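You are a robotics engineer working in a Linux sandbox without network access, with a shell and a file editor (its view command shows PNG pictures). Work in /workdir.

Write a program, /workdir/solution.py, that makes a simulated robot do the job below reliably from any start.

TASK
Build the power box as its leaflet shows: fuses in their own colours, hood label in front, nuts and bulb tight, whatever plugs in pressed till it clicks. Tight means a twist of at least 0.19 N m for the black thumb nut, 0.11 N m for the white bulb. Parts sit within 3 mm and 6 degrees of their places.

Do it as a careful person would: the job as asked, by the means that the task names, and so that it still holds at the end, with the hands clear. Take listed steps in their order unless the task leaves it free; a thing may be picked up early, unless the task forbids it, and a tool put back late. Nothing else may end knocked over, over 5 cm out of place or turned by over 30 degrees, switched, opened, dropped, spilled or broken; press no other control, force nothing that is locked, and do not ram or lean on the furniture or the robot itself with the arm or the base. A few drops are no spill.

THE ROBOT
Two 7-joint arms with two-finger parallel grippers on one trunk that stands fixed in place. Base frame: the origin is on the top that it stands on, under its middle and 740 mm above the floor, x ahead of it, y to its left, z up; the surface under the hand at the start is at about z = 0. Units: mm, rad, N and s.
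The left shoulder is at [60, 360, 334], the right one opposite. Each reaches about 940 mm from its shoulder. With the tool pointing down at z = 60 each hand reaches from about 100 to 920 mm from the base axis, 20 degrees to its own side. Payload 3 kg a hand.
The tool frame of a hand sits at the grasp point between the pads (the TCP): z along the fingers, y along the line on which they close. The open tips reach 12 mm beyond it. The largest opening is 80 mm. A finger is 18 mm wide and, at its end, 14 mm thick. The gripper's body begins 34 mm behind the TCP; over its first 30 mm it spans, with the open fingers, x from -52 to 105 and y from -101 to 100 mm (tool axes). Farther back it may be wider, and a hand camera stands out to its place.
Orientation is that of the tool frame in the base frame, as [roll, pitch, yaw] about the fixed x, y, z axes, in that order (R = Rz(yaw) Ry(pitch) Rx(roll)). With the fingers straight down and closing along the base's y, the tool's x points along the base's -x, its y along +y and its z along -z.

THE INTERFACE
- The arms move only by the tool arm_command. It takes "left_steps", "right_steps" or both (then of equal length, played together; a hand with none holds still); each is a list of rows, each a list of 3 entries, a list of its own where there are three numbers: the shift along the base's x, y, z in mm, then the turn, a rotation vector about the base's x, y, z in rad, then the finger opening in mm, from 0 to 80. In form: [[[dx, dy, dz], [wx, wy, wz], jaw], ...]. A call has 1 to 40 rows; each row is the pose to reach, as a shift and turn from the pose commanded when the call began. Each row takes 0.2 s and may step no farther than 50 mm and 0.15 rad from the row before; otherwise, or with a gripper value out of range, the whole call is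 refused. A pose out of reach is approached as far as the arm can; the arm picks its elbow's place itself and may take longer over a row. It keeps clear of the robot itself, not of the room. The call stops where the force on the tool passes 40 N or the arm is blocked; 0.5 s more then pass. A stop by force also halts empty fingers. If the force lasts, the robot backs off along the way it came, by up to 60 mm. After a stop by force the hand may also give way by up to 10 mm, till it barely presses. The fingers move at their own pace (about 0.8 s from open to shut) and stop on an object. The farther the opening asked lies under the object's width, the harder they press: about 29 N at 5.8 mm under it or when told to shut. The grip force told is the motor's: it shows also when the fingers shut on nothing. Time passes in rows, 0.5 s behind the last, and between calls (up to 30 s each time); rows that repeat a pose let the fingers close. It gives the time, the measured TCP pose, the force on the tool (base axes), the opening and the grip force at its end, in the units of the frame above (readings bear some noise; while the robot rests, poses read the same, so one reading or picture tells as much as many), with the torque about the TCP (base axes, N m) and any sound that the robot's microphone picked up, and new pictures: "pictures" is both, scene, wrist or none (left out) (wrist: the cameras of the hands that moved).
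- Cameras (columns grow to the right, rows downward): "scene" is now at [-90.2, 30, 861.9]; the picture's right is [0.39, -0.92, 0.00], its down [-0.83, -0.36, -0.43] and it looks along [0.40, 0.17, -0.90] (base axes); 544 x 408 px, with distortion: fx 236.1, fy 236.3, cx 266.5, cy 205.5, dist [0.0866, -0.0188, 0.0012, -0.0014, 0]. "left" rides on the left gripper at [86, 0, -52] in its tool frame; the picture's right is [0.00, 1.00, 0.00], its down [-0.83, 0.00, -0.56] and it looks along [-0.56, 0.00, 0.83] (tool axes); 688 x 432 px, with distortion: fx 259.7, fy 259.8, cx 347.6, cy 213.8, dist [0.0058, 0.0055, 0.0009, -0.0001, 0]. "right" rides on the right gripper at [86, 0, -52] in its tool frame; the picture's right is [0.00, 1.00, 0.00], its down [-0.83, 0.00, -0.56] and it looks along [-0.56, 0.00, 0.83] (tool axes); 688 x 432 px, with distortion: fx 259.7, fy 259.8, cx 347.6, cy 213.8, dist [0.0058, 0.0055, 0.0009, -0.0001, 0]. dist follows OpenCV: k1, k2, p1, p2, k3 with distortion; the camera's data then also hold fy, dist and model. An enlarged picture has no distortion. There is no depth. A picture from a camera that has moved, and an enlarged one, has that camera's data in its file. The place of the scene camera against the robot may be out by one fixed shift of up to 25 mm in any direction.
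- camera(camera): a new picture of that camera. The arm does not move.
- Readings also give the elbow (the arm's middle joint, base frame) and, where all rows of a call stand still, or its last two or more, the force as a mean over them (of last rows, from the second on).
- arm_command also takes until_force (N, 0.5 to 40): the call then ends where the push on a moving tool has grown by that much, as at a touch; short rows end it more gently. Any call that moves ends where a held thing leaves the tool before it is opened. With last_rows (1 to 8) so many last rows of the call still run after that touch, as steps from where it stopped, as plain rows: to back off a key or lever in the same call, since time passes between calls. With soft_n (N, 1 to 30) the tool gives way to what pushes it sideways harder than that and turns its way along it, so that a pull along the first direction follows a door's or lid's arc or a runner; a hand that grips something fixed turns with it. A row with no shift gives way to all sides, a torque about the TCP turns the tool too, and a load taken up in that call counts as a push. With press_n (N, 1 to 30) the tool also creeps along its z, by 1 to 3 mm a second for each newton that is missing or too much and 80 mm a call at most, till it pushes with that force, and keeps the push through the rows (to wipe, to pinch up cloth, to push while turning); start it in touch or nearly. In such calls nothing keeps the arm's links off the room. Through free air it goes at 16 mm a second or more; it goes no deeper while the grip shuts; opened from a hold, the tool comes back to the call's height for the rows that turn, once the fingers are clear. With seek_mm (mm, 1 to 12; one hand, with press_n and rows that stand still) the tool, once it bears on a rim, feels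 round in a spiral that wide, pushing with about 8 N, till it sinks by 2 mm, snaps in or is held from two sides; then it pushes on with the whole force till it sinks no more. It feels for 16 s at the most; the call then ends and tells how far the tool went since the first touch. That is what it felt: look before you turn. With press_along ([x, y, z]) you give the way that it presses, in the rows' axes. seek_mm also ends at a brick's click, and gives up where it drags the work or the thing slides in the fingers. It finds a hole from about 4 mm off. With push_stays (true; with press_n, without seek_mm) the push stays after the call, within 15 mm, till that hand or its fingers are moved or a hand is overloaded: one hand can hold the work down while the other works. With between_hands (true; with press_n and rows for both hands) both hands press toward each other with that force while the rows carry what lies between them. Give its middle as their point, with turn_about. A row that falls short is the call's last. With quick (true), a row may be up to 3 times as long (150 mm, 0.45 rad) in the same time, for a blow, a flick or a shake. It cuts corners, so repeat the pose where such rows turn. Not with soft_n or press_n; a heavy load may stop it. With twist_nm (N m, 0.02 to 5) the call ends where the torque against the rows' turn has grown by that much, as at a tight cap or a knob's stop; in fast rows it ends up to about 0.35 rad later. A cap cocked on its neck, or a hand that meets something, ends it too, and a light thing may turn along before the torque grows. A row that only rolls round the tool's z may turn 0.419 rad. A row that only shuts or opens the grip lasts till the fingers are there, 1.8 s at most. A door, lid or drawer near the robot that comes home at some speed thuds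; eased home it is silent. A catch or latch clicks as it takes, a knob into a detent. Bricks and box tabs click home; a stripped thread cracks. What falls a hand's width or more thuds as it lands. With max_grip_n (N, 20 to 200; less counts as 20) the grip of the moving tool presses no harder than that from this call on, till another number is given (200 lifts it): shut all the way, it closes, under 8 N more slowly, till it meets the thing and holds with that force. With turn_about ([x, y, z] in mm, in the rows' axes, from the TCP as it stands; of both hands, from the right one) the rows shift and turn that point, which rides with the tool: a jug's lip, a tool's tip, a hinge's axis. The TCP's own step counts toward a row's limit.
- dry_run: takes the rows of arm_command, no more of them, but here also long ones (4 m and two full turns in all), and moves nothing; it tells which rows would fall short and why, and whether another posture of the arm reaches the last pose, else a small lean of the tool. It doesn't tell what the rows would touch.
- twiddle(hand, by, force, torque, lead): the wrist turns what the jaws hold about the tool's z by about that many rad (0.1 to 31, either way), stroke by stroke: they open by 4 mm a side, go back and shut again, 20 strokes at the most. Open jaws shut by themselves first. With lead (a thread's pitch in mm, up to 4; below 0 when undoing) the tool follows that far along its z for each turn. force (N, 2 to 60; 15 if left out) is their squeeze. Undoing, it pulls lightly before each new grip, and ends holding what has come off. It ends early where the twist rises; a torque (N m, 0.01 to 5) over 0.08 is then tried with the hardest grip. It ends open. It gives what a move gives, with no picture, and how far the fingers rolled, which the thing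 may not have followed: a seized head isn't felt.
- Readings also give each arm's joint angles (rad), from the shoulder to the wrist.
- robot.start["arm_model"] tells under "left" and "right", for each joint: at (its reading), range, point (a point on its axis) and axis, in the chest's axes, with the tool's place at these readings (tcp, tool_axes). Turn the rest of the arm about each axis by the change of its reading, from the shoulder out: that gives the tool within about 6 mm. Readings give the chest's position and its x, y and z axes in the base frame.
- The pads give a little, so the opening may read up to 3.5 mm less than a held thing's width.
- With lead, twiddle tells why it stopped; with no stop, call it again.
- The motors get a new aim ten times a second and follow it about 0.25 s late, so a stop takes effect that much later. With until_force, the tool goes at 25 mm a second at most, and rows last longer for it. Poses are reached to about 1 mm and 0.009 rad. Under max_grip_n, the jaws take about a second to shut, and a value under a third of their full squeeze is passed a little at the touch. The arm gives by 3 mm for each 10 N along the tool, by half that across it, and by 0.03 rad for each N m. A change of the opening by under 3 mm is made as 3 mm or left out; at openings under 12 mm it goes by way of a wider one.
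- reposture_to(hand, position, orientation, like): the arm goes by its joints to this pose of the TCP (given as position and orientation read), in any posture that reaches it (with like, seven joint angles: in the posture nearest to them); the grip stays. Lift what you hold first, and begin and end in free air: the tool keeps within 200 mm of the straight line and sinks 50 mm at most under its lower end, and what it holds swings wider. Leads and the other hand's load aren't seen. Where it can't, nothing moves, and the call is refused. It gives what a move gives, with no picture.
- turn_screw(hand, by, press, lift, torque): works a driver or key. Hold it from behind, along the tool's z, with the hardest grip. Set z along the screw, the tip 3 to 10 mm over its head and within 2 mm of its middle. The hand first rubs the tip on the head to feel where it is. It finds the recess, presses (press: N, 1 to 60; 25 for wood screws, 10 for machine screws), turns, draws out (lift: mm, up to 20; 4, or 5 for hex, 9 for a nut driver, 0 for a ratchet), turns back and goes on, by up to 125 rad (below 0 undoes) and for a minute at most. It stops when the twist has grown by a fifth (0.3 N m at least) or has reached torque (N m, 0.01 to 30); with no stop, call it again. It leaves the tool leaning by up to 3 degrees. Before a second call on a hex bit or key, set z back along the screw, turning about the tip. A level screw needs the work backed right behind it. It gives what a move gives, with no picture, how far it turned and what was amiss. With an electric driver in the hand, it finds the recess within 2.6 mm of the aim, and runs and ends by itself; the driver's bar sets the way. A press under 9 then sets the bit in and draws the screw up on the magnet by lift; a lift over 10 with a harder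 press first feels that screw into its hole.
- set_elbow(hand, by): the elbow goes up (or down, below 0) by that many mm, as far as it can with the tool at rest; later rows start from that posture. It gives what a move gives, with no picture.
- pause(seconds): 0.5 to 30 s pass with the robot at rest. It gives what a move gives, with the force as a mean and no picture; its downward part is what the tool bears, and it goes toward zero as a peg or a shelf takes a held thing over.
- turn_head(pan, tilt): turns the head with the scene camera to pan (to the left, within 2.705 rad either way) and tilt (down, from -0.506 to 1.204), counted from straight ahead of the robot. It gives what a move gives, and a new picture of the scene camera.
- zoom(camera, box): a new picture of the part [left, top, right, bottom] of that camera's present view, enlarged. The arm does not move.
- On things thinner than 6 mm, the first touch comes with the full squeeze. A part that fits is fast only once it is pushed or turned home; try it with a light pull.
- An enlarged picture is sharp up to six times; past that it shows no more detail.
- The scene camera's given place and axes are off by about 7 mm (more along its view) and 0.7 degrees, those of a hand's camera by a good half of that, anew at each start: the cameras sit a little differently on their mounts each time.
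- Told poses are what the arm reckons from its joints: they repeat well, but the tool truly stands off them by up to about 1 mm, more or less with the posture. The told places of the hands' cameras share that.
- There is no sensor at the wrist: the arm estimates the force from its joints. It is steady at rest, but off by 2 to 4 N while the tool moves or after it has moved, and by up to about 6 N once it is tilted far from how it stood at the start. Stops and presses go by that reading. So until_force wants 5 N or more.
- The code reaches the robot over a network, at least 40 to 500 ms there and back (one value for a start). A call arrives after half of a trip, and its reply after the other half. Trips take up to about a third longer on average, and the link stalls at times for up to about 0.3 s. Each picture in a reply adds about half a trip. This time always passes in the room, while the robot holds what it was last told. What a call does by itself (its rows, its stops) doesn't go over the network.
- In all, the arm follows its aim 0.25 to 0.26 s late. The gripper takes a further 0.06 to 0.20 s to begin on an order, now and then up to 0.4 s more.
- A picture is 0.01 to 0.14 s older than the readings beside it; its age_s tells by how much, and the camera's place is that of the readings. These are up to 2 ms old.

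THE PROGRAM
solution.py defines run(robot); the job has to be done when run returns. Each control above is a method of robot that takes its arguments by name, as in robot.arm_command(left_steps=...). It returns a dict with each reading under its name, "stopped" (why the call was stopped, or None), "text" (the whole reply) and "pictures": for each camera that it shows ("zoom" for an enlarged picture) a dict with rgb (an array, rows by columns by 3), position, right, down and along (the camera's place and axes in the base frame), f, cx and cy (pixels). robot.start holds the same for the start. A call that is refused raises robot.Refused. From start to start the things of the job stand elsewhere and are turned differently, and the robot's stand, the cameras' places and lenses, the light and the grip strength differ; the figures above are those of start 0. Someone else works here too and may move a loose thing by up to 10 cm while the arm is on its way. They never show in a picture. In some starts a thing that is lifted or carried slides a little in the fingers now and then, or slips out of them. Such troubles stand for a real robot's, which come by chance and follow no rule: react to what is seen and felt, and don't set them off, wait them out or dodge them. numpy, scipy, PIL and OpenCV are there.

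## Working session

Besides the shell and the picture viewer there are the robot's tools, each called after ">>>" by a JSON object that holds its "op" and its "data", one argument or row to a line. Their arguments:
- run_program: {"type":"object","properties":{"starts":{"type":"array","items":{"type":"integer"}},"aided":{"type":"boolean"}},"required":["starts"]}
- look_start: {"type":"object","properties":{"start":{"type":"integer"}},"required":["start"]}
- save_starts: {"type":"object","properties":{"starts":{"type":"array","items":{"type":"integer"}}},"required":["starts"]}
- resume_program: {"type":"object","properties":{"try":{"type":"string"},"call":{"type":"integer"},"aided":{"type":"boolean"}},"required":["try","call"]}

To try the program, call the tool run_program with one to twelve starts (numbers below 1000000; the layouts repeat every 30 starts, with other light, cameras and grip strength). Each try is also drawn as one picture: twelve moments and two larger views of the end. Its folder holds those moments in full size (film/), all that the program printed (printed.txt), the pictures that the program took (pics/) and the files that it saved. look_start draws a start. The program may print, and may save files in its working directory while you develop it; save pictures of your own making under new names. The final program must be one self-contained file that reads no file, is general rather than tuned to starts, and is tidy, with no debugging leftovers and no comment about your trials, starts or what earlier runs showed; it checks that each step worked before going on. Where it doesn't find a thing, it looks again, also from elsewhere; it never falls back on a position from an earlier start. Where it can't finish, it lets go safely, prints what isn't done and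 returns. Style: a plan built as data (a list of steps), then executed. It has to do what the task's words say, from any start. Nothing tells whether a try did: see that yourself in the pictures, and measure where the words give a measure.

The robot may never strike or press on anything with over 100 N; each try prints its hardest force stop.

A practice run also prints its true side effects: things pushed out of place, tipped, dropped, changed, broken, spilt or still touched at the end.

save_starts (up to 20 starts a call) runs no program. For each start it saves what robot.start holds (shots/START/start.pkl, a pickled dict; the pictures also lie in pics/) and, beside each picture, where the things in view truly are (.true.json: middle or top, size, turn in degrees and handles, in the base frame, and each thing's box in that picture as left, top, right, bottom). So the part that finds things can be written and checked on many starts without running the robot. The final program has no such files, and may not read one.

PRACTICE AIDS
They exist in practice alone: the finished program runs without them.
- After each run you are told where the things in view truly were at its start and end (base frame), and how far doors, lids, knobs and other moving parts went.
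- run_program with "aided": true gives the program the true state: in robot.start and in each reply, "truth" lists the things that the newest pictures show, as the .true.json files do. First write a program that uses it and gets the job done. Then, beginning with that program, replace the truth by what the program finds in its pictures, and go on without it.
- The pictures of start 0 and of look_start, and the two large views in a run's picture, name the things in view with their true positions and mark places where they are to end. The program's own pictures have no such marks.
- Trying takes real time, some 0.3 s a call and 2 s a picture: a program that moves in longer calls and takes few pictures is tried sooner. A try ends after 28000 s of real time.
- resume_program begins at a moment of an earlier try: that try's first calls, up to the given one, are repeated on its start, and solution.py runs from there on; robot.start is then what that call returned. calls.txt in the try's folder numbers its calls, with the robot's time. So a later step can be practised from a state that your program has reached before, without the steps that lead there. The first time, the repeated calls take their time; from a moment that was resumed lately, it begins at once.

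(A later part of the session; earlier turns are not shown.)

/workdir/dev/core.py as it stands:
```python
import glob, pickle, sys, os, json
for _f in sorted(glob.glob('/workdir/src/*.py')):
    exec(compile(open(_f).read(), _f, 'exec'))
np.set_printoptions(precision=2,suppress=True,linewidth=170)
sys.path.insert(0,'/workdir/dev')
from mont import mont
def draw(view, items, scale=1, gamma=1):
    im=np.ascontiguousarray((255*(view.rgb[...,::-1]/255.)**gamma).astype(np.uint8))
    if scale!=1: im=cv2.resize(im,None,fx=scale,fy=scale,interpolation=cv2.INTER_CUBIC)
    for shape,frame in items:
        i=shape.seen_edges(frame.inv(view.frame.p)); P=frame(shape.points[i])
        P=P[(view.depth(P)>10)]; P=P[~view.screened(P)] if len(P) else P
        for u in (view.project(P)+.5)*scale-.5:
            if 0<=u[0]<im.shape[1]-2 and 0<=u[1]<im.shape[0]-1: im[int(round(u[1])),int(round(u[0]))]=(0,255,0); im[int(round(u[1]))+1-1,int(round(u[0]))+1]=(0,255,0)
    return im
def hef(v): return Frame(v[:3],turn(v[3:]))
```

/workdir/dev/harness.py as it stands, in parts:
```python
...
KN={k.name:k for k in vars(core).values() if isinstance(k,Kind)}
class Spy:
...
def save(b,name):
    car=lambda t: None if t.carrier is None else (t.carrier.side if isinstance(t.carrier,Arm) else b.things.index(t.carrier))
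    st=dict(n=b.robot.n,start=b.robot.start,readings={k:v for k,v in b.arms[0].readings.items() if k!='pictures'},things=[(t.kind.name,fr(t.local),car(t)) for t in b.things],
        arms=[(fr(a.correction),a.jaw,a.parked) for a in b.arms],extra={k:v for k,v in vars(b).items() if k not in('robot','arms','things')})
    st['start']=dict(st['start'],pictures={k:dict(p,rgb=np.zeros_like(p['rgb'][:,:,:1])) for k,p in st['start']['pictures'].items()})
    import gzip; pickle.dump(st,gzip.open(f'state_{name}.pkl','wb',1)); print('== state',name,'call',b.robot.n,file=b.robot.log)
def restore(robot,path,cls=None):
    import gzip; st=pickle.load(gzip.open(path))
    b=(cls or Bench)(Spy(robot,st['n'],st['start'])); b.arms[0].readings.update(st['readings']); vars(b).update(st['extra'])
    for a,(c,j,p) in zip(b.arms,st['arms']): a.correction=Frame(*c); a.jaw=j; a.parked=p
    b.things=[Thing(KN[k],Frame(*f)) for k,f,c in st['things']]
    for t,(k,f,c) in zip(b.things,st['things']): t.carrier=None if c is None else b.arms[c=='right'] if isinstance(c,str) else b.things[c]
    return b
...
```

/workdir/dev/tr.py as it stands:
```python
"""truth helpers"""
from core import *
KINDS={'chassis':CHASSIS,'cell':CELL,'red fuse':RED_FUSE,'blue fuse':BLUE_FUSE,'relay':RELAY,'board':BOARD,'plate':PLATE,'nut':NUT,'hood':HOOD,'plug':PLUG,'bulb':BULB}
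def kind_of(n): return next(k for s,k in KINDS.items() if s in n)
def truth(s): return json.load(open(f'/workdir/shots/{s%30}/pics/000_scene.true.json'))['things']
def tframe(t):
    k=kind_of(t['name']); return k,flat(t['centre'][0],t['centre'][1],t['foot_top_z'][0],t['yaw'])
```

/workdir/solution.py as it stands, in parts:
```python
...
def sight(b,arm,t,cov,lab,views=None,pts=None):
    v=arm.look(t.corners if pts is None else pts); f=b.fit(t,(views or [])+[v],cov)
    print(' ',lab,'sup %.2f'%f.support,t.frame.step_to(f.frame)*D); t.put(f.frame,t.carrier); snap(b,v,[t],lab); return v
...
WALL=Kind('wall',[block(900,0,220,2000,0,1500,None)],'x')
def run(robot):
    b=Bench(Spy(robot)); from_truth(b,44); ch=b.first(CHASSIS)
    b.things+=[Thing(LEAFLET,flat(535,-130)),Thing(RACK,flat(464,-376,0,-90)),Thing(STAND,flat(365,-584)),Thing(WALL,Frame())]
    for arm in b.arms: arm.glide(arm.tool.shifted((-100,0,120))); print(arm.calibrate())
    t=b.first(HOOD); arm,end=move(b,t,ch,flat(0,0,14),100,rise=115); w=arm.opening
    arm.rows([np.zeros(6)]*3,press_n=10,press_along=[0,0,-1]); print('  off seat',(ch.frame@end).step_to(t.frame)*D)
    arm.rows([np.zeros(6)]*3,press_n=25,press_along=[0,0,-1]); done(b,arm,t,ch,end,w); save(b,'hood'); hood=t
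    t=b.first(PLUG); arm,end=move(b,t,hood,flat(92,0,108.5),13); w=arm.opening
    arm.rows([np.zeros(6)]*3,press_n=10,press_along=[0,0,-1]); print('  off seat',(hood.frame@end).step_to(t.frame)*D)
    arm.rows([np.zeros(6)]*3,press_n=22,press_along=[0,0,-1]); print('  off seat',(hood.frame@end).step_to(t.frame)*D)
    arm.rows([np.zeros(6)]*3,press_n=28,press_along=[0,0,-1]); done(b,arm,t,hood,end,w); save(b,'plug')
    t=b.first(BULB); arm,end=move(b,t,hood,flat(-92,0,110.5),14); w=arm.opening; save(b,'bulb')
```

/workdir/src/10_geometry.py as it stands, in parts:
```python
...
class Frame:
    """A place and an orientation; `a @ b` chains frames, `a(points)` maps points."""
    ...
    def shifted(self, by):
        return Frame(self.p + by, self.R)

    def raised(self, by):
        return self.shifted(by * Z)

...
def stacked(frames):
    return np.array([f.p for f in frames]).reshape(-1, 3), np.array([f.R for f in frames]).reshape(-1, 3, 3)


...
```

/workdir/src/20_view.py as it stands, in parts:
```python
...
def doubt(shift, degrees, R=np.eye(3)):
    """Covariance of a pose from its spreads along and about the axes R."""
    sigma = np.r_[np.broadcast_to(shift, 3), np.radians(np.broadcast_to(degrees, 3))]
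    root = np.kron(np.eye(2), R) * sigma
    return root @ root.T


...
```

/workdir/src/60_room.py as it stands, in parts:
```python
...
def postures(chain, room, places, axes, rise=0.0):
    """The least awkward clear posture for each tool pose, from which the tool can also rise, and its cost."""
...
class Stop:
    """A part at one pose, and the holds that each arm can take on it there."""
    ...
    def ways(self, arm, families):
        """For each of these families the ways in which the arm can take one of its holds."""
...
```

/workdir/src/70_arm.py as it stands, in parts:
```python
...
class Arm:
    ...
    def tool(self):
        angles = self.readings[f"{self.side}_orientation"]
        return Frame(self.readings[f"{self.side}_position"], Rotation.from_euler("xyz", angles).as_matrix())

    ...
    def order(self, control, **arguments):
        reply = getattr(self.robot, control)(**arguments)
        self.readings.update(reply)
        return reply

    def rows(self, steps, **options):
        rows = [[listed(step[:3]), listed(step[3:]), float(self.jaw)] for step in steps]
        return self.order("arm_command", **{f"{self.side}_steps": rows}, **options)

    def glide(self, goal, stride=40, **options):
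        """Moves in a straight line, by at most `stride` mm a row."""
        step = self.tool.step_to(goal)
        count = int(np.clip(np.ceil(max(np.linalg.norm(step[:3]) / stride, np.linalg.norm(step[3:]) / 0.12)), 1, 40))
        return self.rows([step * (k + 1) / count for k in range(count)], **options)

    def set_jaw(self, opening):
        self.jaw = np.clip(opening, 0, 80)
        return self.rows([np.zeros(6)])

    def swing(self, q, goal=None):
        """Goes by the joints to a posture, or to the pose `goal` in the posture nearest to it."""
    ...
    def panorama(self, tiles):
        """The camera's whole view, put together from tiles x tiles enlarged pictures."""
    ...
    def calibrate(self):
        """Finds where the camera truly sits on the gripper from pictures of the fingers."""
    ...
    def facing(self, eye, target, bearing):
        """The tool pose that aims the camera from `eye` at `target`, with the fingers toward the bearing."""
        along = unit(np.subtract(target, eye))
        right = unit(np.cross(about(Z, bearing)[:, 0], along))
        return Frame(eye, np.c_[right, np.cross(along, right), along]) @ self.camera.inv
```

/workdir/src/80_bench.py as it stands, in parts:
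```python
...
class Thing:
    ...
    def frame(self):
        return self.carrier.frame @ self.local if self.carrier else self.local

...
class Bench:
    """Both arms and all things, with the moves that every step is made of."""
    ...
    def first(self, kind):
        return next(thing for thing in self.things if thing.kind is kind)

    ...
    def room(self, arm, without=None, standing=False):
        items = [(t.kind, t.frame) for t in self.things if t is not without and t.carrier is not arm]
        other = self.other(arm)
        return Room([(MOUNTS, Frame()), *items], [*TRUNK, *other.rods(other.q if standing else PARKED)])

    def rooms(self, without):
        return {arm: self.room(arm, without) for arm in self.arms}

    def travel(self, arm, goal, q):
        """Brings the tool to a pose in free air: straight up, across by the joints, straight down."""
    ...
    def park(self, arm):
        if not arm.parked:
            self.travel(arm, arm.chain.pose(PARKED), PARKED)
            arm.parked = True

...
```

View /workdir/dev/v/a.png

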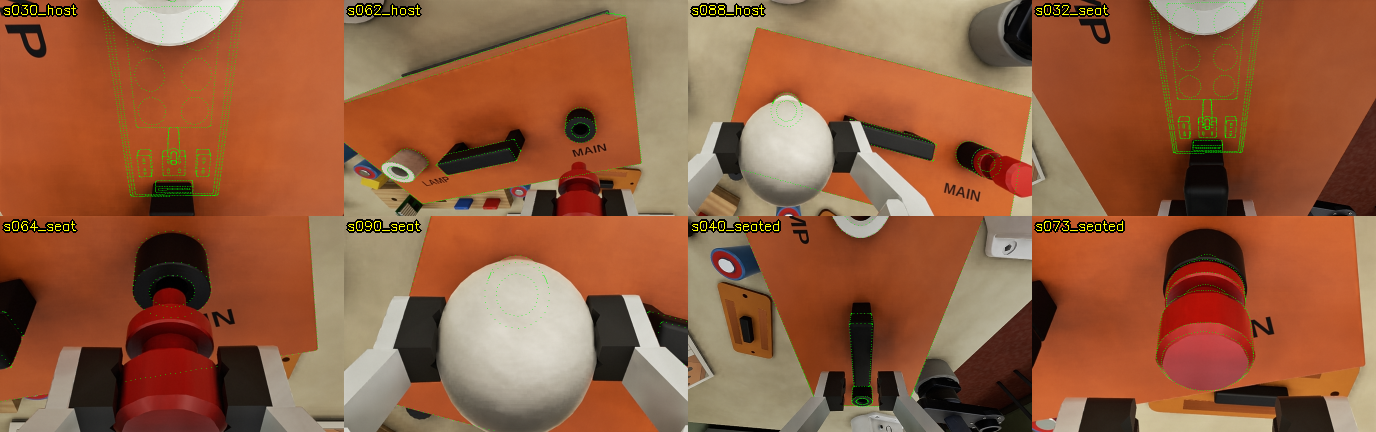

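```bash
cd /workdir
python - <<'E'
s=open('solution.py').read()
s=s[:s.index('def run(robot)')]+'''
import harness; harness.KN['wall']=WALL
def run(robot):
    b=restore(robot,'/workdir/runs/026_start44/state_bulb.pkl'); hood=b.first(HOOD); t=b.first(BULB); arm=b.arms[1]
    t.put(t.frame,hood); arm.set_jaw(52); arm.glide(arm.tool.raised(40)); sight(b,arm,t,doubt(1.5,2),'rest'); print(t.local)
    b.park(arm); arm=b.arms[0]; st=Stop(BULB,t.frame,b.rooms(t),False); w=min(st.ways(arm,[0])[0],key=lambda w:w.cost+abs(w.q[6]-(-0.5)))
    arm.set_jaw(53); b.travel(arm,w.tool.raised(50),w.q); sight(b,arm,t,doubt(1.5,1),'hover'); print(t.local)
    arm.glide(Frame(t.frame((0,0,46)),w.tool.R)); save(b,'bulb2')
    for i in range(7):
        q=arm.q[6]; r=arm.order('twiddle',hand=arm.side,by=6.28,force=8,torque=0.16,lead=0.5)
        print([l for l in r['text'].split('\\n') if not l.startswith(('left_','right_','chest','head','time'))],arm.tool.p)
        sight(b,arm,t,doubt((.5,.5,2),.5),'tw'); print(t.local)
        arm.glide(Frame(t.frame((0,0,46)),arm.tool.R))
        if r['stopped']: break
    save(b,'bulb3')
'''
open('solution.py','w').write(s)
E
```

```text
(no output)
```

>>> {"op": "resume_program", "data": {
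  "try": "runs/026_start44",
  "call": 93
}}

```text
start 44: the program ran to its end; ended at 238 s after 27 calls; force stops 0; side effects: none; picture: runs/027_start44/film.png
truly, at the start (base frame, mm): power box chassis middle [226.0, -168.0, 51.0], turned 105.0 degrees; large blue cell middle [326.0, -499.0, 34.0], turned -80.0 degrees; large blue cell middle [328.0, -415.0, 34.0], turned -58.0 degrees; large blue cell middle [222.0, -626.0, 34.0], turned 112.0 degrees; large blue cell middle [376.0, -183.0, 34.0], turned 47.0 degrees; large blue cell middle [484.0, -669.0, 34.0], turned 140.0 degrees; contact plate middle [421.0, -40.0, 9.0], turned -96.0 degrees; red fuse middle [463.0, -268.0, 25.0], turned -90.0 degrees; blue fuse middle [463.0, -328.0, 25.0], turned -90.0 degrees; yellow relay middle [387.0, -473.0, 20.0], turned 141.0 degrees; charger board middle [464.0, -437.0, 34.0], turned -90.0 degrees; black thumb nut middle [389.0, -265.0, 8.0], turned 79.0 degrees; black thumb nut middle [474.0, -195.0, 8.0], turned 46.0 degrees; orange hood middle [384.0, 223.0, 68.0], turned -57.0 degrees; red isolator plug middle [491.0, -586.0, 21.0], turned 104.0 degrees; white bulb middle [365.0, -584.0, 39.0], turned -97.0 degrees
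truly, at the end (base frame, mm): power box chassis middle [226.0, -168.0, 51.0], turned 105.0 degrees; large blue cell middle [326.0, -499.0, 34.0], turned -80.0 degrees; large blue cell middle [328.0, -415.0, 34.0], turned -58.0 degrees; large blue cell middle [222.0, -626.0, 34.0], turned 112.0 degrees; large blue cell middle [484.0, -669.0, 34.0], turned 140.0 degrees; contact plate middle [421.0, -40.0, 9.0], turned -96.0 degrees; red fuse middle [463.0, -268.0, 25.0], turned -90.0 degrees; blue fuse middle [463.0, -328.0, 25.0], turned -90.0 degrees; yellow relay middle [387.0, -473.0, 20.0], turned 141.0 degrees; black thumb nut middle [474.0, -195.0, 8.0], turned 46.0 degrees; orange hood middle [226.0, -168.0, 82.0], turned 105.0 degrees; red isolator plug middle [202.0, -79.0, 142.0], turned 148.0 degrees; white bulb middle [250.0, -257.0, 155.0], turned -71.0 degrees; wooden fuse holder middle [463.0, -378.0, 10.0], turned -90.0 degrees; wooden bulb holder middle [365.0, -584.0, 11.0], turned -97.0 degrees; power box leaflet middle [643.0, -53.0, 133.0], turned -90.0 degrees
  rest sup 0.95 [0.18 0.12 0.13 0.07 0.01 0.03]
[-92.1  -0.2 117.3] [-165.1   -0.2   -0. ]
  hover sup 0.88 [ 0.19 -0.12 -0.33  0.22  0.08  0.  ]
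[-92.3  -0.4 117. ] [-165.1    0.     0. ]
['fingers rolled: 6.283', 'strokes: 3'] [ 250.6 -256.6  175.9]
  tw sup 0.74 [-0.94 -0.46 -3.21  0.42 -0.67  0.03]
[-92.5   0.6 113.8] [-165.1    0.1    0.8]
['fingers rolled: 6.283', 'strokes: 3'] [ 250.  -256.8  173.5]
  tw sup 0.75 [-0.06  0.04 -2.71 -0.01 -0.03  0.01]
[-92.4   0.7 111.1] [-165.1    0.1    0.8]
['fingers rolled: 6.283', 'strokes: 3'] [ 250.  -257.4  170.5]
  tw sup 0.80 [ 0.16 -0.02 -3.    0.02  0.03  0.04]
[-92.5   0.5 108.1] [-165.     0.1    0.8]
['fingers rolled: 0.035', 'strokes: 2', 'stopped: the twist at the wrist rose to the torque asked for'] [ 249.7 -257.2  168. ]
  tw sup 0.71 [ 0.77  0.3   0.16 -0.17  0.54 -0.07]
[-92.4  -0.3 108.2] [-165.1    0.2    0.3]
```

```bash
cd /workdir && grep "== state" runs/027_start44/log.txt; grep twiddl runs/027_start44/log.txt | cut -c1-200; python - <<'E'
s=open('solution.py').read()
s=s[:s.index('def run(robot)')]+'''
def run(robot):
    b=restore(robot,'/workdir/runs/027_start44/state_bulb3.pkl'); hood=b.first(HOOD); t=b.first(BULB); arm=b.arms[0]
    def tz(): return arm.readings['left_wrist_torque'][2]
    def roll(a,**k):
        n=int(np.ceil(abs(a)/.4)); return arm.rows([np.r_[0,0,0,0,0,-a*(i+1)/n] for i in range(n)],**k)
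    def series(n,a,**k):
        out=[]
        for i in range(n): r=roll(a,**k); out.append((tz(),arm.opening)); r.get('heard') and print(i,r['heard'])
        print(np.array(out).T)
    print(arm.q); arm.jaw=55; series(6,.1); series(6,-.1)
    for tq in (.16,.2):
        r=arm.order('twiddle',hand=arm.side,by=3,force=8,torque=tq,lead=0.01); print(tq,[l for l in r['text'].split('\\n') if not l.startswith(('left_','right_','chest','head','time'))])
    arm.glide(Frame(t.frame((0,0,46)),arm.tool.R))
    arm.jaw=0; arm.rows([np.zeros(6)],max_grip_n=20); print(arm.readings['left_grip_force']); series(14,.07)
    arm.set_jaw(55); roll(-1); arm.jaw=0; arm.rows([np.zeros(6)],max_grip_n=200); print(arm.readings['left_grip_force']); series(20,.1)
    arm.set_jaw(55); arm.glide(arm.tool.raised(40))
'''
open('solution.py','w').write(s)
E
```

```text
== state bulb2 call 108
== state bulb3 call 120
109 twiddl l by=6.28 force=8 torque=0.16 lead=0.5 -> t 152.5 [250.6, -256.6, 175.9] F [1.0, -0.6, 0.4] Tz 0.07 w 65.2 0.0 ['fingers rolled: 6.283', 'strokes: 3'] ['fingers rolled', 'strokes']
112 twiddl l by=6.28 force=8 torque=0.16 lead=0.5 -> t 183.1 [250.0, -256.8, 173.5] F [-0.2, 0.6, -1.4] Tz 0.13 w 65.2 0.2 ['fingers rolled: 6.283', 'strokes: 3'] ['fingers rolled', 'strokes']
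115 twiddl l by=6.28 force=8 torque=0.16 lead=0.5 -> t 213.7 [250.0, -257.4, 170.5] F [2.0, -0.2, -0.4] Tz 0.08 w 65.2 0.1 ['fingers rolled: 6.283', 'strokes: 3'] ['fingers rolled', 'strokes']
118 twiddl l by=6.28 force=8 torque=0.16 lead=0.5 -> t 236.8 [249.7, -257.2, 168.0] F [-0.3, -1.3, 0.4] Tz 0.13 w 65.2 0.0 ['fingers rolled: 0.035', 'strokes: 2', 'stopped: the twist at the wrist rose
```

>>> {"op": "resume_program", "data": {
  "try": "runs/027_start44",
  "call": 120
}}

```text
start 44: the program ran to its end; ended at 312 s after 55 calls; force stops 0; side effects: none; picture: runs/028_start44/film.png
truly, at the start (base frame, mm): power box chassis middle [226.0, -168.0, 51.0], turned 105.0 degrees; large blue cell middle [326.0, -499.0, 34.0], turned -80.0 degrees; large blue cell middle [328.0, -415.0, 34.0], turned -58.0 degrees; large blue cell middle [222.0, -626.0, 34.0], turned 112.0 degrees; large blue cell middle [376.0, -183.0, 34.0], turned 47.0 degrees; large blue cell middle [484.0, -669.0, 34.0], turned 140.0 degrees; contact plate middle [421.0, -40.0, 9.0], turned -96.0 degrees; red fuse middle [463.0, -268.0, 25.0], turned -90.0 degrees; blue fuse middle [463.0, -328.0, 25.0], turned -90.0 degrees; yellow relay middle [387.0, -473.0, 20.0], turned 141.0 degrees; charger board middle [464.0, -437.0, 34.0], turned -90.0 degrees; black thumb nut middle [389.0, -265.0, 8.0], turned 79.0 degrees; black thumb nut middle [474.0, -195.0, 8.0], turned 46.0 degrees; orange hood middle [384.0, 223.0, 68.0], turned -57.0 degrees; red isolator plug middle [491.0, -586.0, 21.0], turned 104.0 degrees; white bulb middle [365.0, -584.0, 39.0], turned -97.0 degrees
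truly, at the end (base frame, mm): power box chassis middle [226.0, -168.0, 51.0], turned 105.0 degrees; large blue cell middle [326.0, -499.0, 34.0], turned -80.0 degrees; large blue cell middle [376.0, -183.0, 34.0], turned 47.0 degrees; large blue cell middle [484.0, -669.0, 34.0], turned 140.0 degrees; contact plate middle [421.0, -40.0, 9.0], turned -96.0 degrees; orange hood middle [226.0, -168.0, 82.0], turned 105.0 degrees; red isolator plug middle [202.0, -79.0, 142.0], turned 148.0 degrees; white bulb middle [250.0, -257.0, 155.0], turned -77.0 degrees; wooden fuse holder middle [463.0, -378.0, 10.0], turned -90.0 degrees; wooden bulb holder middle [365.0, -584.0, 11.0], turned -97.0 degrees
[ 0.83  0.54  0.49  1.82 -0.33  0.86 -0.53]
[[ 0.06  0.05  0.06  0.12  0.14  0.17]
 [56.2  56.2  56.2  56.2  56.2  56.2 ]]
[[ 0.1   0.19  0.1  -0.01  0.02  0.14]
 [56.2  56.2  56.2  56.2  56.2  56.2 ]]
0.16 ['fingers rolled: 0.035', 'strokes: 2', 'stopped: the twist at the wrist rose to the torque asked for']
0.2 ['fingers rolled: 0.035', 'strokes: 2', 'stopped: the twist at the wrist rose to the torque asked for']
19.1
[[ 0.42  0.51  0.51  0.7   0.64  0.65  0.58  0.59  0.82  0.6   0.7   0.7   0.66  0.6 ]
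 [43.4  43.4  43.4  43.2  43.4  43.5  43.4  43.2  43.4  43.4  43.4  43.4  43.2  43.4 ]]
39.9
[[ 1.23  1.03  0.84  1.17  0.99  1.08  1.18  0.96  1.12  1.18  1.07  1.16  1.3   1.17  0.97  1.21  1.14  1.09  1.22  1.06]
 [42.9  42.4  42.4  42.8  42.8  42.1  42.8  42.8  42.9  42.9  42.8  42.9  42.9  42.9  42.9  42.9  42.9  42.9  42.9  42.9 ]]
```

```bash
cd /workdir
cat > solution.py <<'E'
import sys; sys.path.insert(0,'/workdir/dev')
from harness import *
def run(robot):
    b=Bench(Spy(robot)); out={}
    for arm in b.arms: arm.glide(arm.tool.shifted((-20,0,400-arm.tool.p[2])))
    for arm in b.arms:
        eye=np.array([420,290*arm.sign,590]); goal=arm.facing(eye,eye*(1,1,0),0)
        q,c=postures(arm.chain,b.room(arm,standing=True),*stacked([goal])); arm.swing(q[0],goal)
    for arm in b.arms:
        if not arm.calibrate(): print('calibration failed')
        v=arm.panorama(3); d=dict(vars(v)); d['frame']=vars(v.frame); d['told']=vars(v.told); d['screens']=[vars(f) for s,f in v.screens]; out[arm.side]=d
    pickle.dump(out,open('pano.pkl','wb')); save(b,'survey')
E
df -h /workdir | tail -1
```

```text
/dev/vda        252G  2.5G   79G   4% /
```

>>> {"op": "run_program", "data": {
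  "starts": [60,63,65,66,68,69,70,71,72,73,75]
}}

```text
start 60: the program ran to its end; ended at 21 s after 32 calls; force stops 0; side effects: none; picture: runs/029_start60/film.png
truly, at the start (base frame, mm): power box chassis middle [252.0, 179.0, 51.0], turned -95.0 degrees; large blue cell middle [94.0, 80.0, 34.0], turned -170.0 degrees; large blue cell middle [262.0, -22.0, 34.0], turned 94.0 degrees; large blue cell middle [249.0, -90.0, 34.0], turned 104.0 degrees; large blue cell middle [538.0, -120.0, 34.0], turned 176.0 degrees; large blue cell middle [84.0, -116.0, 34.0], turned -70.0 degrees; large blue cell middle [542.0, -62.0, 34.0], turned 120.0 degrees; contact plate middle [421.0, 328.0, 9.0], turned -102.0 degrees; red fuse middle [395.0, 30.0, 25.0], turned -90.0 degrees; blue fuse middle [395.0, -30.0, 25.0], turned -90.0 degrees; yellow relay middle [437.0, 187.0, 20.0], turned 88.0 degrees; charger board middle [395.0, -139.0, 34.0], turned -90.0 degrees; black thumb nut middle [388.0, 158.0, 8.0], turned -121.0 degrees; black thumb nut middle [456.0, 141.0, 8.0], turned 101.0 degrees; orange hood middle [387.0, 592.0, 68.0], turned 128.0 degrees; red isolator plug middle [395.0, -190.0, 27.0], turned -90.0 degrees
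truly, at the end (base frame, mm): power box chassis middle [252.0, 179.0, 51.0], turned -95.0 degrees; large blue cell middle [94.0, 80.0, 34.0], turned -170.0 degrees; large blue cell middle [262.0, -22.0, 34.0], turned 94.0 degrees; large blue cell middle [249.0, -90.0, 34.0], turned 104.0 degrees; large blue cell middle [538.0, -120.0, 34.0], turned 176.0 degrees; large blue cell middle [84.0, -116.0, 34.0], turned -70.0 degrees; large blue cell middle [542.0, -62.0, 34.0], turned 120.0 degrees; contact plate middle [421.0, 328.0, 9.0], turned -102.0 degrees; red fuse middle [395.0, 30.0, 25.0], turned -90.0 degrees; blue fuse middle [395.0, -30.0, 25.0], turned -90.0 degrees; yellow relay middle [437.0, 187.0, 20.0], turned 88.0 degrees; charger board middle [395.0, -139.0, 34.0], turned -90.0 degrees; black thumb nut middle [388.0, 158.0, 8.0], turned -121.0 degrees; black thumb nut middle [456.0, 141.0, 8.0], turned 101.0 degrees; orange hood middle [387.0, 592.0, 68.0], turned 128.0 degrees; red isolator plug middle [395.0, -190.0, 27.0], turned -90.0 degrees

start 63: the program ran to its end; ended at 13 s after 32 calls; force stops 0; side effects: none; picture: runs/029_start63/film.png
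truly, at the start (base frame, mm): power box chassis middle [257.0, 284.0, 51.0], turned -91.0 degrees; large blue cell middle [267.0, -86.0, 34.0], turned 149.0 degrees; large blue cell middle [107.0, 225.0, 34.0], turned -55.0 degrees; large blue cell middle [182.0, -90.0, 34.0], turned 34.0 degrees; large blue cell middle [89.0, 138.0, 34.0], turned 67.0 degrees; large blue cell middle [244.0, 20.0, 34.0], turned -126.0 degrees; large blue cell middle [484.0, -161.0, 34.0], turned -37.0 degrees; contact plate middle [409.0, 333.0, 9.0], turned -87.0 degrees; red fuse middle [395.0, 80.0, 25.0], turned -90.0 degrees; blue fuse middle [396.0, -39.0, 25.0], turned 125.0 degrees; yellow relay middle [520.0, -33.0, 20.0], turned -126.0 degrees; charger board middle [395.0, -89.0, 34.0], turned -90.0 degrees; black thumb nut middle [402.0, 207.0, 8.0], turned -99.0 degrees; black thumb nut middle [300.0, 52.0, 8.0], turned -94.0 degrees; orange hood middle [243.0, 630.0, 68.0], turned 153.0 degrees; red isolator plug middle [395.0, -140.0, 27.0], turned -90.0 degrees
truly, at the end (base frame, mm): power box chassis middle [257.0, 284.0, 51.0], turned -91.0 degrees; large blue cell middle [267.0, -86.0, 34.0], turned 149.0 degrees; large blue cell middle [107.0, 225.0, 34.0], turned -55.0 degrees; large blue cell middle [182.0, -90.0, 34.0], turned 34.0 degrees; large blue cell middle [89.0, 138.0, 34.0], turned 67.0 degrees; large blue cell middle [244.0, 20.0, 34.0], turned -126.0 degrees; large blue cell middle [484.0, -161.0, 34.0], turned -37.0 degrees; contact plate middle [409.0, 333.0, 9.0], turned -87.0 degrees; red fuse middle [395.0, 80.0, 25.0], turned -90.0 degrees; blue fuse middle [396.0, -39.0, 25.0], turned 125.0 degrees; yellow relay middle [520.0,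 -33.0, 20.0], turned -126.0 degrees; charger board middle [395.0, -89.0, 34.0], turned -90.0 degrees; black thumb nut middle [402.0, 207.0, 8.0], turned -99.0 degrees; black thumb nut middle [300.0, 52.0, 8.0], turned -94.0 degrees; orange hood middle [243.0, 630.0, 68.0], turned 153.0 degrees; red isolator plug middle [395.0, -140.0, 27.0], turned -90.0 degrees

start 65: the program ran to its end; ended at 26 s after 32 calls; force stops 0; side effects: none; picture: runs/029_start65/film.png
truly, at the start (base frame, mm): power box chassis middle [147.0, -34.0, 51.0], turned 93.0 degrees; large blue cell middle [276.0, -81.0, 34.0], turned -177.0 degrees; large blue cell middle [254.0, -490.0, 34.0], turned 18.0 degrees; large blue cell middle [301.0, -662.0, 34.0], turned 160.0 degrees; large blue cell middle [274.0, -421.0, 34.0], turned -156.0 degrees; large blue cell middle [358.0, -427.0, 34.0], turned 104.0 degrees; contact plate middle [415.0, -34.0, 9.0], turned -82.0 degrees; red fuse middle [473.0, -365.0, 25.0], turned -94.0 degrees; blue fuse middle [469.0, -425.0, 25.0], turned -94.0 degrees; yellow relay middle [290.0, -311.0, 20.0], turned 159.0 degrees; charger board middle [462.0, -534.0, 34.0], turned -94.0 degrees; black thumb nut middle [358.0, -229.0, 8.0], turned -73.0 degrees; black thumb nut middle [336.0, -184.0, 8.0], turned -92.0 degrees; orange hood middle [414.0, 166.0, 68.0], turned 0.0 degrees; red isolator plug middle [459.0, -585.0, 27.0], turned -94.0 degrees; white bulb middle [361.0, -596.0, 33.0], turned -145.0 degrees
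truly, at the end (base frame, mm): power box chassis middle [147.0, -34.0, 51.0], turned 93.0 degrees; large blue cell middle [276.0, -81.0, 34.0], turned -177.0 degrees; large blue cell middle [254.0, -490.0, 34.0], turned 18.0 degrees; large blue cell middle [301.0, -662.0, 34.0], turned 160.0 degrees; large blue cell middle [126.0, -554.0, 34.0], turned -69.0 degrees; large blue cell middle [274.0, -421.0, 34.0], turned -156.0 degrees; large blue cell middle [358.0, -427.0, 34.0], turned 104.0 degrees; contact plate middle [415.0, -34.0, 9.0], turned -82.0 degrees; red fuse middle [473.0, -365.0, 25.0], turned -94.0 degrees; blue fuse middle [469.0, -425.0, 25.0], turned -94.0 degrees; yellow relay middle [290.0, -311.0, 20.0], turned 159.0 degrees; charger board middle [462.0, -534.0, 34.0], turned -94.0 degrees; black thumb nut middle [358.0, -229.0, 8.0], turned -73.0 degrees; black thumb nut middle [336.0, -184.0, 8.0], turned -92.0 degrees; orange hood middle [414.0, 166.0, 68.0], turned 0.0 degrees; red isolator plug middle [459.0, -585.0, 27.0], turned -94.0 degrees

start 66: the program ran to its end; ended at 19 s after 32 calls; force stops 0; side effects: none; picture: runs/029_start66/film.png
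truly, at the start (base frame, mm): power box chassis middle [312.0, 78.0, 51.0], turned -92.0 degrees; large blue cell middle [166.0, 91.0, 34.0], turned 48.0 degrees; large blue cell middle [136.0, -79.0, 34.0], turned 129.0 degrees; large blue cell middle [109.0, -218.0, 34.0], turned 75.0 degrees; large blue cell middle [49.0, -115.0, 34.0], turned 56.0 degrees; large blue cell middle [517.0, -337.0, 34.0], turned -159.0 degrees; large blue cell middle [283.0, -196.0, 34.0], turned 116.0 degrees; contact plate middle [460.0, 248.0, 9.0], turned -89.0 degrees; red fuse middle [469.0, -6.0, 25.0], turned -93.0 degrees; blue fuse middle [465.0, -66.0, 25.0], turned -93.0 degrees; yellow relay middle [551.0, -159.0, 20.0], turned -132.0 degrees; charger board middle [459.0, -174.0, 34.0], turned -93.0 degrees; black thumb nut middle [434.0, 107.0, 8.0], turned -42.0 degrees; black thumb nut middle [454.0, 56.0, 8.0], turned -81.0 degrees; orange hood middle [273.0, 470.0, 68.0], turned -86.0 degrees; red isolator plug middle [456.0, -225.0, 27.0], turned -93.0 degrees
truly, at the end (base frame, mm): power box chassis middle [312.0, 78.0, 51.0], turned -92.0 degrees; large blue cell middle [166.0, 91.0, 34.0], turned 48.0 degrees; large blue cell middle [136.0, -79.0, 34.0], turned 129.0 degrees; large blue cell middle [109.0, -218.0, 34.0], turned 75.0 degrees; large blue cell middle [49.0, -115.0, 34.0], turned 56.0 degrees; large blue cell middle [517.0, -337.0, 34.0], turned -159.0 degrees; large blue cell middle [283.0, -196.0, 34.0], turned 116.0 degrees; contact plate middle [460.0, 248.0, 9.0], turned -89.0 degrees; red fuse middle [469.0, -6.0, 25.0], turned -93.0 degrees; blue fuse middle [465.0, -66.0, 25.0], turned -93.0 degrees; yellow relay middle [551.0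, -159.0, 20.0], turned -132.0 degrees; charger board middle [459.0, -174.0, 34.0], turned -93.0 degrees; black thumb nut middle [434.0, 107.0, 8.0], turned -42.0 degrees; black thumb nut middle [454.0, 56.0, 8.0], turned -81.0 degrees; orange hood middle [273.0, 470.0, 68.0], turned -86.0 degrees; red isolator plug middle [456.0, -225.0, 27.0], turned -93.0 degrees

start 68: the program ran to its end; ended at 14 s after 32 calls; force stops 0; side effects: none; picture: runs/029_start68/film.png
truly, at the start (base frame, mm): power box chassis middle [206.0, 177.0, 51.0], turned 16.0 degrees; large blue cell middle [310.0, -47.0, 34.0], turned 177.0 degrees; large blue cell middle [505.0, 69.0, 34.0], turned 52.0 degrees; large blue cell middle [560.0, -164.0, 34.0], turned 35.0 degrees; large blue cell middle [133.0, -35.0, 34.0], turned -14.0 degrees; large blue cell middle [607.0, -246.0, 34.0], turned -82.0 degrees; large blue cell middle [352.0, -124.0, 34.0], turned -16.0 degrees; contact plate middle [452.0, 271.0, 9.0], turned -87.0 degrees; red fuse middle [446.0, -18.0, 25.0], turned -90.0 degrees; blue fuse middle [446.0, -78.0, 25.0], turned -90.0 degrees; yellow relay middle [340.0, -339.0, 20.0], turned 75.0 degrees; charger board middle [446.0, -186.0, 34.0], turned -90.0 degrees; black thumb nut middle [398.0, 89.0, 8.0], turned -92.0 degrees; black thumb nut middle [445.0, 141.0, 8.0], turned -60.0 degrees; orange hood middle [315.0, 505.0, 68.0], turned 90.0 degrees; red isolator plug middle [447.0, -238.0, 27.0], turned -90.0 degrees
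truly, at the end (base frame, mm): power box chassis middle [206.0, 177.0, 51.0], turned 16.0 degrees; large blue cell middle [310.0, -47.0, 34.0], turned 177.0 degrees; large blue cell middle [505.0, 69.0, 34.0], turned 52.0 degrees; large blue cell middle [560.0, -164.0, 34.0], turned 35.0 degrees; large blue cell middle [133.0, -35.0, 34.0], turned -14.0 degrees; large blue cell middle [607.0, -246.0, 34.0], turned -82.0 degrees; large blue cell middle [352.0, -124.0, 34.0], turned -16.0 degrees; contact plate middle [452.0, 271.0, 9.0], turned -87.0 degrees; red fuse middle [446.0, -18.0, 25.0], turned -90.0 degrees; blue fuse middle [446.0, -78.0, 25.0], turned -90.0 degrees; yellow relay middle [340.0, -339.0, 20.0], turned 75.0 degrees; charger board middle [446.0, -186.0, 34.0], turned -90.0 degrees; black thumb nut middle [398.0, 89.0, 8.0], turned -92.0 degrees; black thumb nut middle [445.0, 141.0, 8.0], turned -60.0 degrees; orange hood middle [315.0, 505.0, 68.0], turned 90.0 degrees; red isolator plug middle [447.0, -238.0, 27.0], turned -90.0 degrees

start 69: the program ran to its end; ended at 15 s after 32 calls; force stops 0; side effects: none; picture: runs/029_start69/film.png
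truly, at the start (base frame, mm): power box chassis middle [236.0, 118.0, 51.0], turned -86.0 degrees; large blue cell middle [115.0, 47.0, 34.0], turned 84.0 degrees; large blue cell middle [138.0, -144.0, 34.0], turned 81.0 degrees; large blue cell middle [339.0, -258.0, 34.0], turned 157.0 degrees; large blue cell middle [162.0, -213.0, 34.0], turned -7.0 degrees; large blue cell middle [392.0, -462.0, 34.0], turned -3.0 degrees; large blue cell middle [276.0, -188.0, 34.0], turned -61.0 degrees; contact plate middle [426.0, 171.0, 9.0], turned -68.0 degrees; red fuse middle [467.0, -101.0, 25.0], turned -92.0 degrees; blue fuse middle [464.0, -161.0, 25.0], turned -92.0 degrees; yellow relay middle [271.0, -116.0, 20.0], turned 164.0 degrees; charger board middle [460.0, -270.0, 34.0], turned -92.0 degrees; black thumb nut middle [470.0, 44.0, 8.0], turned -118.0 degrees; black thumb nut middle [421.0, -15.0, 8.0], turned -115.0 degrees; orange hood middle [396.0, 469.0, 68.0], turned -103.0 degrees; red isolator plug middle [345.0, -386.0, 21.0], turned -88.0 degrees
truly, at the end (base frame, mm): power box chassis middle [236.0, 118.0, 51.0], turned -86.0 degrees; large blue cell middle [115.0, 47.0, 34.0], turned 84.0 degrees; large blue cell middle [138.0, -144.0, 34.0], turned 81.0 degrees; large blue cell middle [339.0, -258.0, 34.0], turned 157.0 degrees; large blue cell middle [162.0, -213.0, 34.0], turned -7.0 degrees; large blue cell middle [392.0, -462.0, 34.0], turned -3.0 degrees; large blue cell middle [276.0, -188.0, 34.0], turned -61.0 degrees; contact plate middle [426.0, 171.0, 9.0], turned -68.0 degrees; red fuse middle [467.0, -101.0, 25.0], turned -92.0 degrees; blue fuse middle [464.0, -161.0, 25.0], turned -92.0 degrees; yellow relay middle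 [271.0, -116.0, 20.0], turned 164.0 degrees; charger board middle [460.0, -270.0, 34.0], turned -92.0 degrees; black thumb nut middle [470.0, 44.0, 8.0], turned -118.0 degrees; black thumb nut middle [421.0, -15.0, 8.0], turned -115.0 degrees; orange hood middle [396.0, 469.0, 68.0], turned -103.0 degrees; red isolator plug middle [345.0, -386.0, 21.0], turned -88.0 degrees

start 70: the program ran to its end; ended at 18 s after 32 calls; force stops 0; side effects: none; picture: runs/029_start70/film.png
truly, at the start (base frame, mm): power box chassis middle [300.0, 179.0, 51.0], turned -90.0 degrees; large blue cell middle [305.0, -361.0, 34.0], turned 22.0 degrees; large blue cell middle [507.0, -164.0, 34.0], turned 57.0 degrees; large blue cell middle [127.0, -230.0, 34.0], turned 94.0 degrees; large blue cell middle [187.0, 17.0, 34.0], turned -58.0 degrees; large blue cell middle [262.0, -158.0, 34.0], turned 46.0 degrees; large blue cell middle [107.0, -28.0, 34.0], turned 151.0 degrees; contact plate middle [466.0, 299.0, 9.0], turned -95.0 degrees; red fuse middle [418.0, -25.0, 25.0], turned -92.0 degrees; blue fuse middle [416.0, -85.0, 25.0], turned -92.0 degrees; yellow relay middle [310.0, -31.0, 20.0], turned 52.0 degrees; charger board middle [412.0, -194.0, 34.0], turned -92.0 degrees; black thumb nut middle [459.0, 107.0, 8.0], turned 65.0 degrees; black thumb nut middle [403.0, 35.0, 8.0], turned -91.0 degrees; orange hood middle [286.0, 546.0, 68.0], turned 172.0 degrees; red isolator plug middle [569.0, -225.0, 21.0], turned 146.0 degrees
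truly, at the end (base frame, mm): power box chassis middle [300.0, 179.0, 51.0], turned -90.0 degrees; large blue cell middle [305.0, -361.0, 34.0], turned 22.0 degrees; large blue cell middle [507.0, -164.0, 34.0], turned 57.0 degrees; large blue cell middle [127.0, -230.0, 34.0], turned 94.0 degrees; large blue cell middle [187.0, 17.0, 34.0], turned -58.0 degrees; large blue cell middle [262.0, -158.0, 34.0], turned 46.0 degrees; large blue cell middle [107.0, -28.0, 34.0], turned 151.0 degrees; contact plate middle [466.0, 299.0, 9.0], turned -95.0 degrees; red fuse middle [418.0, -25.0, 25.0], turned -92.0 degrees; blue fuse middle [416.0, -85.0, 25.0], turned -92.0 degrees; yellow relay middle [310.0, -31.0, 20.0], turned 52.0 degrees; charger board middle [412.0, -194.0, 34.0], turned -92.0 degrees; black thumb nut middle [459.0, 107.0, 8.0], turned 65.0 degrees; black thumb nut middle [403.0, 35.0, 8.0], turned -91.0 degrees; orange hood middle [286.0, 546.0, 68.0], turned 172.0 degrees; red isolator plug middle [569.0, -225.0, 21.0], turned 146.0 degrees

start 71: the program ran to its end; ended at 16 s after 32 calls; force stops 0; side effects: none; picture: runs/029_start71/film.png
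truly, at the start (base frame, mm): power box chassis middle [204.0, 124.0, 51.0], turned 177.0 degrees; large blue cell middle [535.0, -141.0, 34.0], turned 20.0 degrees; large blue cell middle [533.0, -334.0, 34.0], turned -149.0 degrees; large blue cell middle [201.0, -38.0, 34.0], turned -84.0 degrees; large blue cell middle [317.0, -17.0, 34.0], turned 2.0 degrees; large blue cell middle [501.0, 87.0, 34.0], turned 138.0 degrees; large blue cell middle [277.0, -81.0, 34.0], turned 168.0 degrees; contact plate middle [424.0, 273.0, 9.0], turned -96.0 degrees; red fuse middle [457.0, 0.0, 25.0], turned -90.0 degrees; blue fuse middle [457.0, -60.0, 25.0], turned -90.0 degrees; yellow relay middle [382.0, -202.0, 20.0], turned -21.0 degrees; charger board middle [457.0, -168.0, 34.0], turned -90.0 degrees; black thumb nut middle [410.0, 138.0, 8.0], turned 145.0 degrees; black thumb nut middle [371.0, -37.0, 8.0], turned -77.0 degrees; orange hood middle [334.0, 545.0, 68.0], turned 62.0 degrees; red isolator plug middle [411.0, -316.0, 21.0], turned -93.0 degrees
truly, at the end (base frame, mm): power box chassis middle [204.0, 124.0, 51.0], turned 177.0 degrees; large blue cell middle [535.0, -141.0, 34.0], turned 20.0 degrees; large blue cell middle [533.0, -334.0, 34.0], turned -149.0 degrees; large blue cell middle [201.0, -38.0, 34.0], turned -84.0 degrees; large blue cell middle [317.0, -17.0, 34.0], turned 2.0 degrees; large blue cell middle [501.0, 87.0, 34.0], turned 138.0 degrees; large blue cell middle [277.0, -81.0, 34.0], turned 168.0 degrees; contact plate middle [424.0, 273.0, 9.0], turned -96.0 degrees; red fuse middle [457.0, 0.0, 25.0], turned -90.0 degrees; blue fuse middle [457.0, -60.0, 25.0], turned -90.0 degrees; yellow relay middle [382.0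, -202.0, 20.0], turned -21.0 degrees; charger board middle [457.0, -168.0, 34.0], turned -90.0 degrees; black thumb nut middle [410.0, 138.0, 8.0], turned 145.0 degrees; black thumb nut middle [371.0, -37.0, 8.0], turned -77.0 degrees; orange hood middle [334.0, 545.0, 68.0], turned 62.0 degrees; red isolator plug middle [411.0, -316.0, 21.0], turned -93.0 degrees

start 72: the program ran to its end; ended at 15 s after 32 calls; force stops 0; side effects: none; picture: runs/029_start72/film.png
truly, at the start (base frame, mm): power box chassis middle [257.0, 200.0, 51.0], turned -90.0 degrees; large blue cell middle [240.0, -101.0, 34.0], turned 134.0 degrees; large blue cell middle [130.0, -218.0, 34.0], turned 90.0 degrees; large blue cell middle [477.0, -83.0, 34.0], turned 138.0 degrees; large blue cell middle [307.0, 6.0, 34.0], turned -96.0 degrees; large blue cell middle [371.0, -275.0, 34.0], turned 38.0 degrees; large blue cell middle [122.0, 176.0, 34.0], turned 101.0 degrees; contact plate middle [418.0, 289.0, 9.0], turned -97.0 degrees; red fuse middle [394.0, 30.0, 25.0], turned -92.0 degrees; blue fuse middle [392.0, -30.0, 25.0], turned -92.0 degrees; yellow relay middle [213.0, -14.0, 20.0], turned 120.0 degrees; charger board middle [388.0, -139.0, 34.0], turned -92.0 degrees; black thumb nut middle [439.0, 161.0, 8.0], turned -96.0 degrees; black thumb nut middle [383.0, 149.0, 8.0], turned 153.0 degrees; orange hood middle [260.0, 591.0, 68.0], turned 78.0 degrees; red isolator plug middle [386.0, -190.0, 27.0], turned -92.0 degrees
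truly, at the end (base frame, mm): power box chassis middle [257.0, 200.0, 51.0], turned -90.0 degrees; large blue cell middle [240.0, -101.0, 34.0], turned 134.0 degrees; large blue cell middle [130.0, -218.0, 34.0], turned 90.0 degrees; large blue cell middle [477.0, -83.0, 34.0], turned 138.0 degrees; large blue cell middle [307.0, 6.0, 34.0], turned -96.0 degrees; large blue cell middle [371.0, -275.0, 34.0], turned 38.0 degrees; large blue cell middle [122.0, 176.0, 34.0], turned 101.0 degrees; contact plate middle [418.0, 289.0, 9.0], turned -97.0 degrees; red fuse middle [394.0, 30.0, 25.0], turned -92.0 degrees; blue fuse middle [392.0, -30.0, 25.0], turned -92.0 degrees; yellow relay middle [213.0, -14.0, 20.0], turned 120.0 degrees; charger board middle [388.0, -139.0, 34.0], turned -92.0 degrees; black thumb nut middle [439.0, 161.0, 8.0], turned -96.0 degrees; black thumb nut middle [383.0, 149.0, 8.0], turned 153.0 degrees; orange hood middle [260.0, 591.0, 68.0], turned 78.0 degrees; red isolator plug middle [386.0, -190.0, 27.0], turned -92.0 degrees

start 73: the program ran to its end; ended at 25 s after 32 calls; force stops 0; side effects: none; picture: runs/029_start73/film.png
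truly, at the start (base frame, mm): power box chassis middle [267.0, 141.0, 51.0], turned -92.0 degrees; large blue cell middle [21.0, -250.0, 34.0], turned 138.0 degrees; large blue cell middle [303.0, -117.0, 34.0], turned 64.0 degrees; large blue cell middle [31.0, 140.0, 34.0], turned -77.0 degrees; large blue cell middle [98.0, -4.0, 34.0], turned 17.0 degrees; large blue cell middle [483.0, -206.0, 34.0], turned 141.0 degrees; large blue cell middle [117.0, 62.0, 34.0], turned -131.0 degrees; contact plate middle [413.0, 263.0, 9.0], turned -87.0 degrees; red fuse middle [400.0, -30.0, 25.0], turned -88.0 degrees; blue fuse middle [402.0, -90.0, 25.0], turned -88.0 degrees; yellow relay middle [129.0, -182.0, 20.0], turned 58.0 degrees; charger board middle [406.0, -198.0, 34.0], turned -88.0 degrees; black thumb nut middle [376.0, 124.0, 8.0], turned -95.0 degrees; black thumb nut middle [460.0, 56.0, 8.0], turned -80.0 degrees; orange hood middle [457.0, 488.0, 68.0], turned -174.0 degrees; red isolator plug middle [485.0, -273.0, 21.0], turned -115.0 degrees
truly, at the end (base frame, mm): power box chassis middle [267.0, 141.0, 51.0], turned -92.0 degrees; large blue cell middle [21.0, -250.0, 34.0], turned 138.0 degrees; large blue cell middle [303.0, -117.0, 34.0], turned 64.0 degrees; large blue cell middle [31.0, 140.0, 34.0], turned -77.0 degrees; large blue cell middle [98.0, -4.0, 34.0], turned 17.0 degrees; large blue cell middle [483.0, -206.0, 34.0], turned 141.0 degrees; large blue cell middle [117.0, 62.0, 34.0], turned -131.0 degrees; contact plate middle [413.0, 263.0, 9.0], turned -87.0 degrees; red fuse middle [400.0, -30.0, 25.0], turned -88.0 degrees; blue fuse middle [402.0, -90.0, 25.0], turned -88.0 degrees; yellow relay middle [129.0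, -182.0, 20.0], turned 58.0 degrees; charger board middle [406.0, -198.0, 34.0], turned -88.0 degrees; black thumb nut middle [376.0, 124.0, 8.0], turned -95.0 degrees; black thumb nut middle [460.0, 56.0, 8.0], turned -80.0 degrees; orange hood middle [457.0, 488.0, 68.0], turned -174.0 degrees; red isolator plug middle [485.0, -273.0, 21.0], turned -115.0 degrees

start 75: the program ran to its end; ended at 23 s after 32 calls; force stops 0; side effects: none; picture: runs/029_start75/film.png
truly, at the start (base frame, mm): power box chassis middle [208.0, 64.0, 51.0], turned 71.0 degrees; large blue cell middle [229.0, -146.0, 34.0], turned -8.0 degrees; large blue cell middle [46.0, -228.0, 34.0], turned 82.0 degrees; large blue cell middle [341.0, -139.0, 34.0], turned 43.0 degrees; large blue cell middle [620.0, -309.0, 34.0], turned 154.0 degrees; large blue cell middle [225.0, -357.0, 34.0], turned 130.0 degrees; large blue cell middle [607.0, -133.0, 34.0], turned -163.0 degrees; contact plate middle [440.0, 221.0, 9.0], turned 106.0 degrees; red fuse middle [445.0, -120.0, 25.0], turned -90.0 degrees; blue fuse middle [445.0, -180.0, 25.0], turned -90.0 degrees; yellow relay middle [465.0, 76.0, 20.0], turned 149.0 degrees; charger board middle [445.0, -289.0, 34.0], turned -90.0 degrees; black thumb nut middle [484.0, 3.0, 8.0], turned -97.0 degrees; black thumb nut middle [370.0, 29.0, 8.0], turned -83.0 degrees; orange hood middle [423.0, 474.0, 68.0], turned -19.0 degrees; red isolator plug middle [334.0, -286.0, 21.0], turned -76.0 degrees
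truly, at the end (base frame, mm): power box chassis middle [208.0, 64.0, 51.0], turned 71.0 degrees; large blue cell middle [229.0, -146.0, 34.0], turned -8.0 degrees; large blue cell middle [46.0, -228.0, 34.0], turned 82.0 degrees; large blue cell middle [341.0, -139.0, 34.0], turned 43.0 degrees; large blue cell middle [620.0, -309.0, 34.0], turned 154.0 degrees; large blue cell middle [225.0, -357.0, 34.0], turned 130.0 degrees; large blue cell middle [607.0, -133.0, 34.0], turned -163.0 degrees; contact plate middle [440.0, 221.0, 9.0], turned 106.0 degrees; red fuse middle [445.0, -120.0, 25.0], turned -90.0 degrees; blue fuse middle [445.0, -180.0, 25.0], turned -90.0 degrees; yellow relay middle [465.0, 76.0, 20.0], turned 149.0 degrees; charger board middle [445.0, -289.0, 34.0], turned -90.0 degrees; black thumb nut middle [484.0, 3.0, 8.0], turned -97.0 degrees; black thumb nut middle [370.0, 29.0, 8.0], turned -83.0 degrees; orange hood middle [423.0, 474.0, 68.0], turned -19.0 degrees; red isolator plug middle [334.0, -286.0, 21.0], turned -76.0 degrees
```

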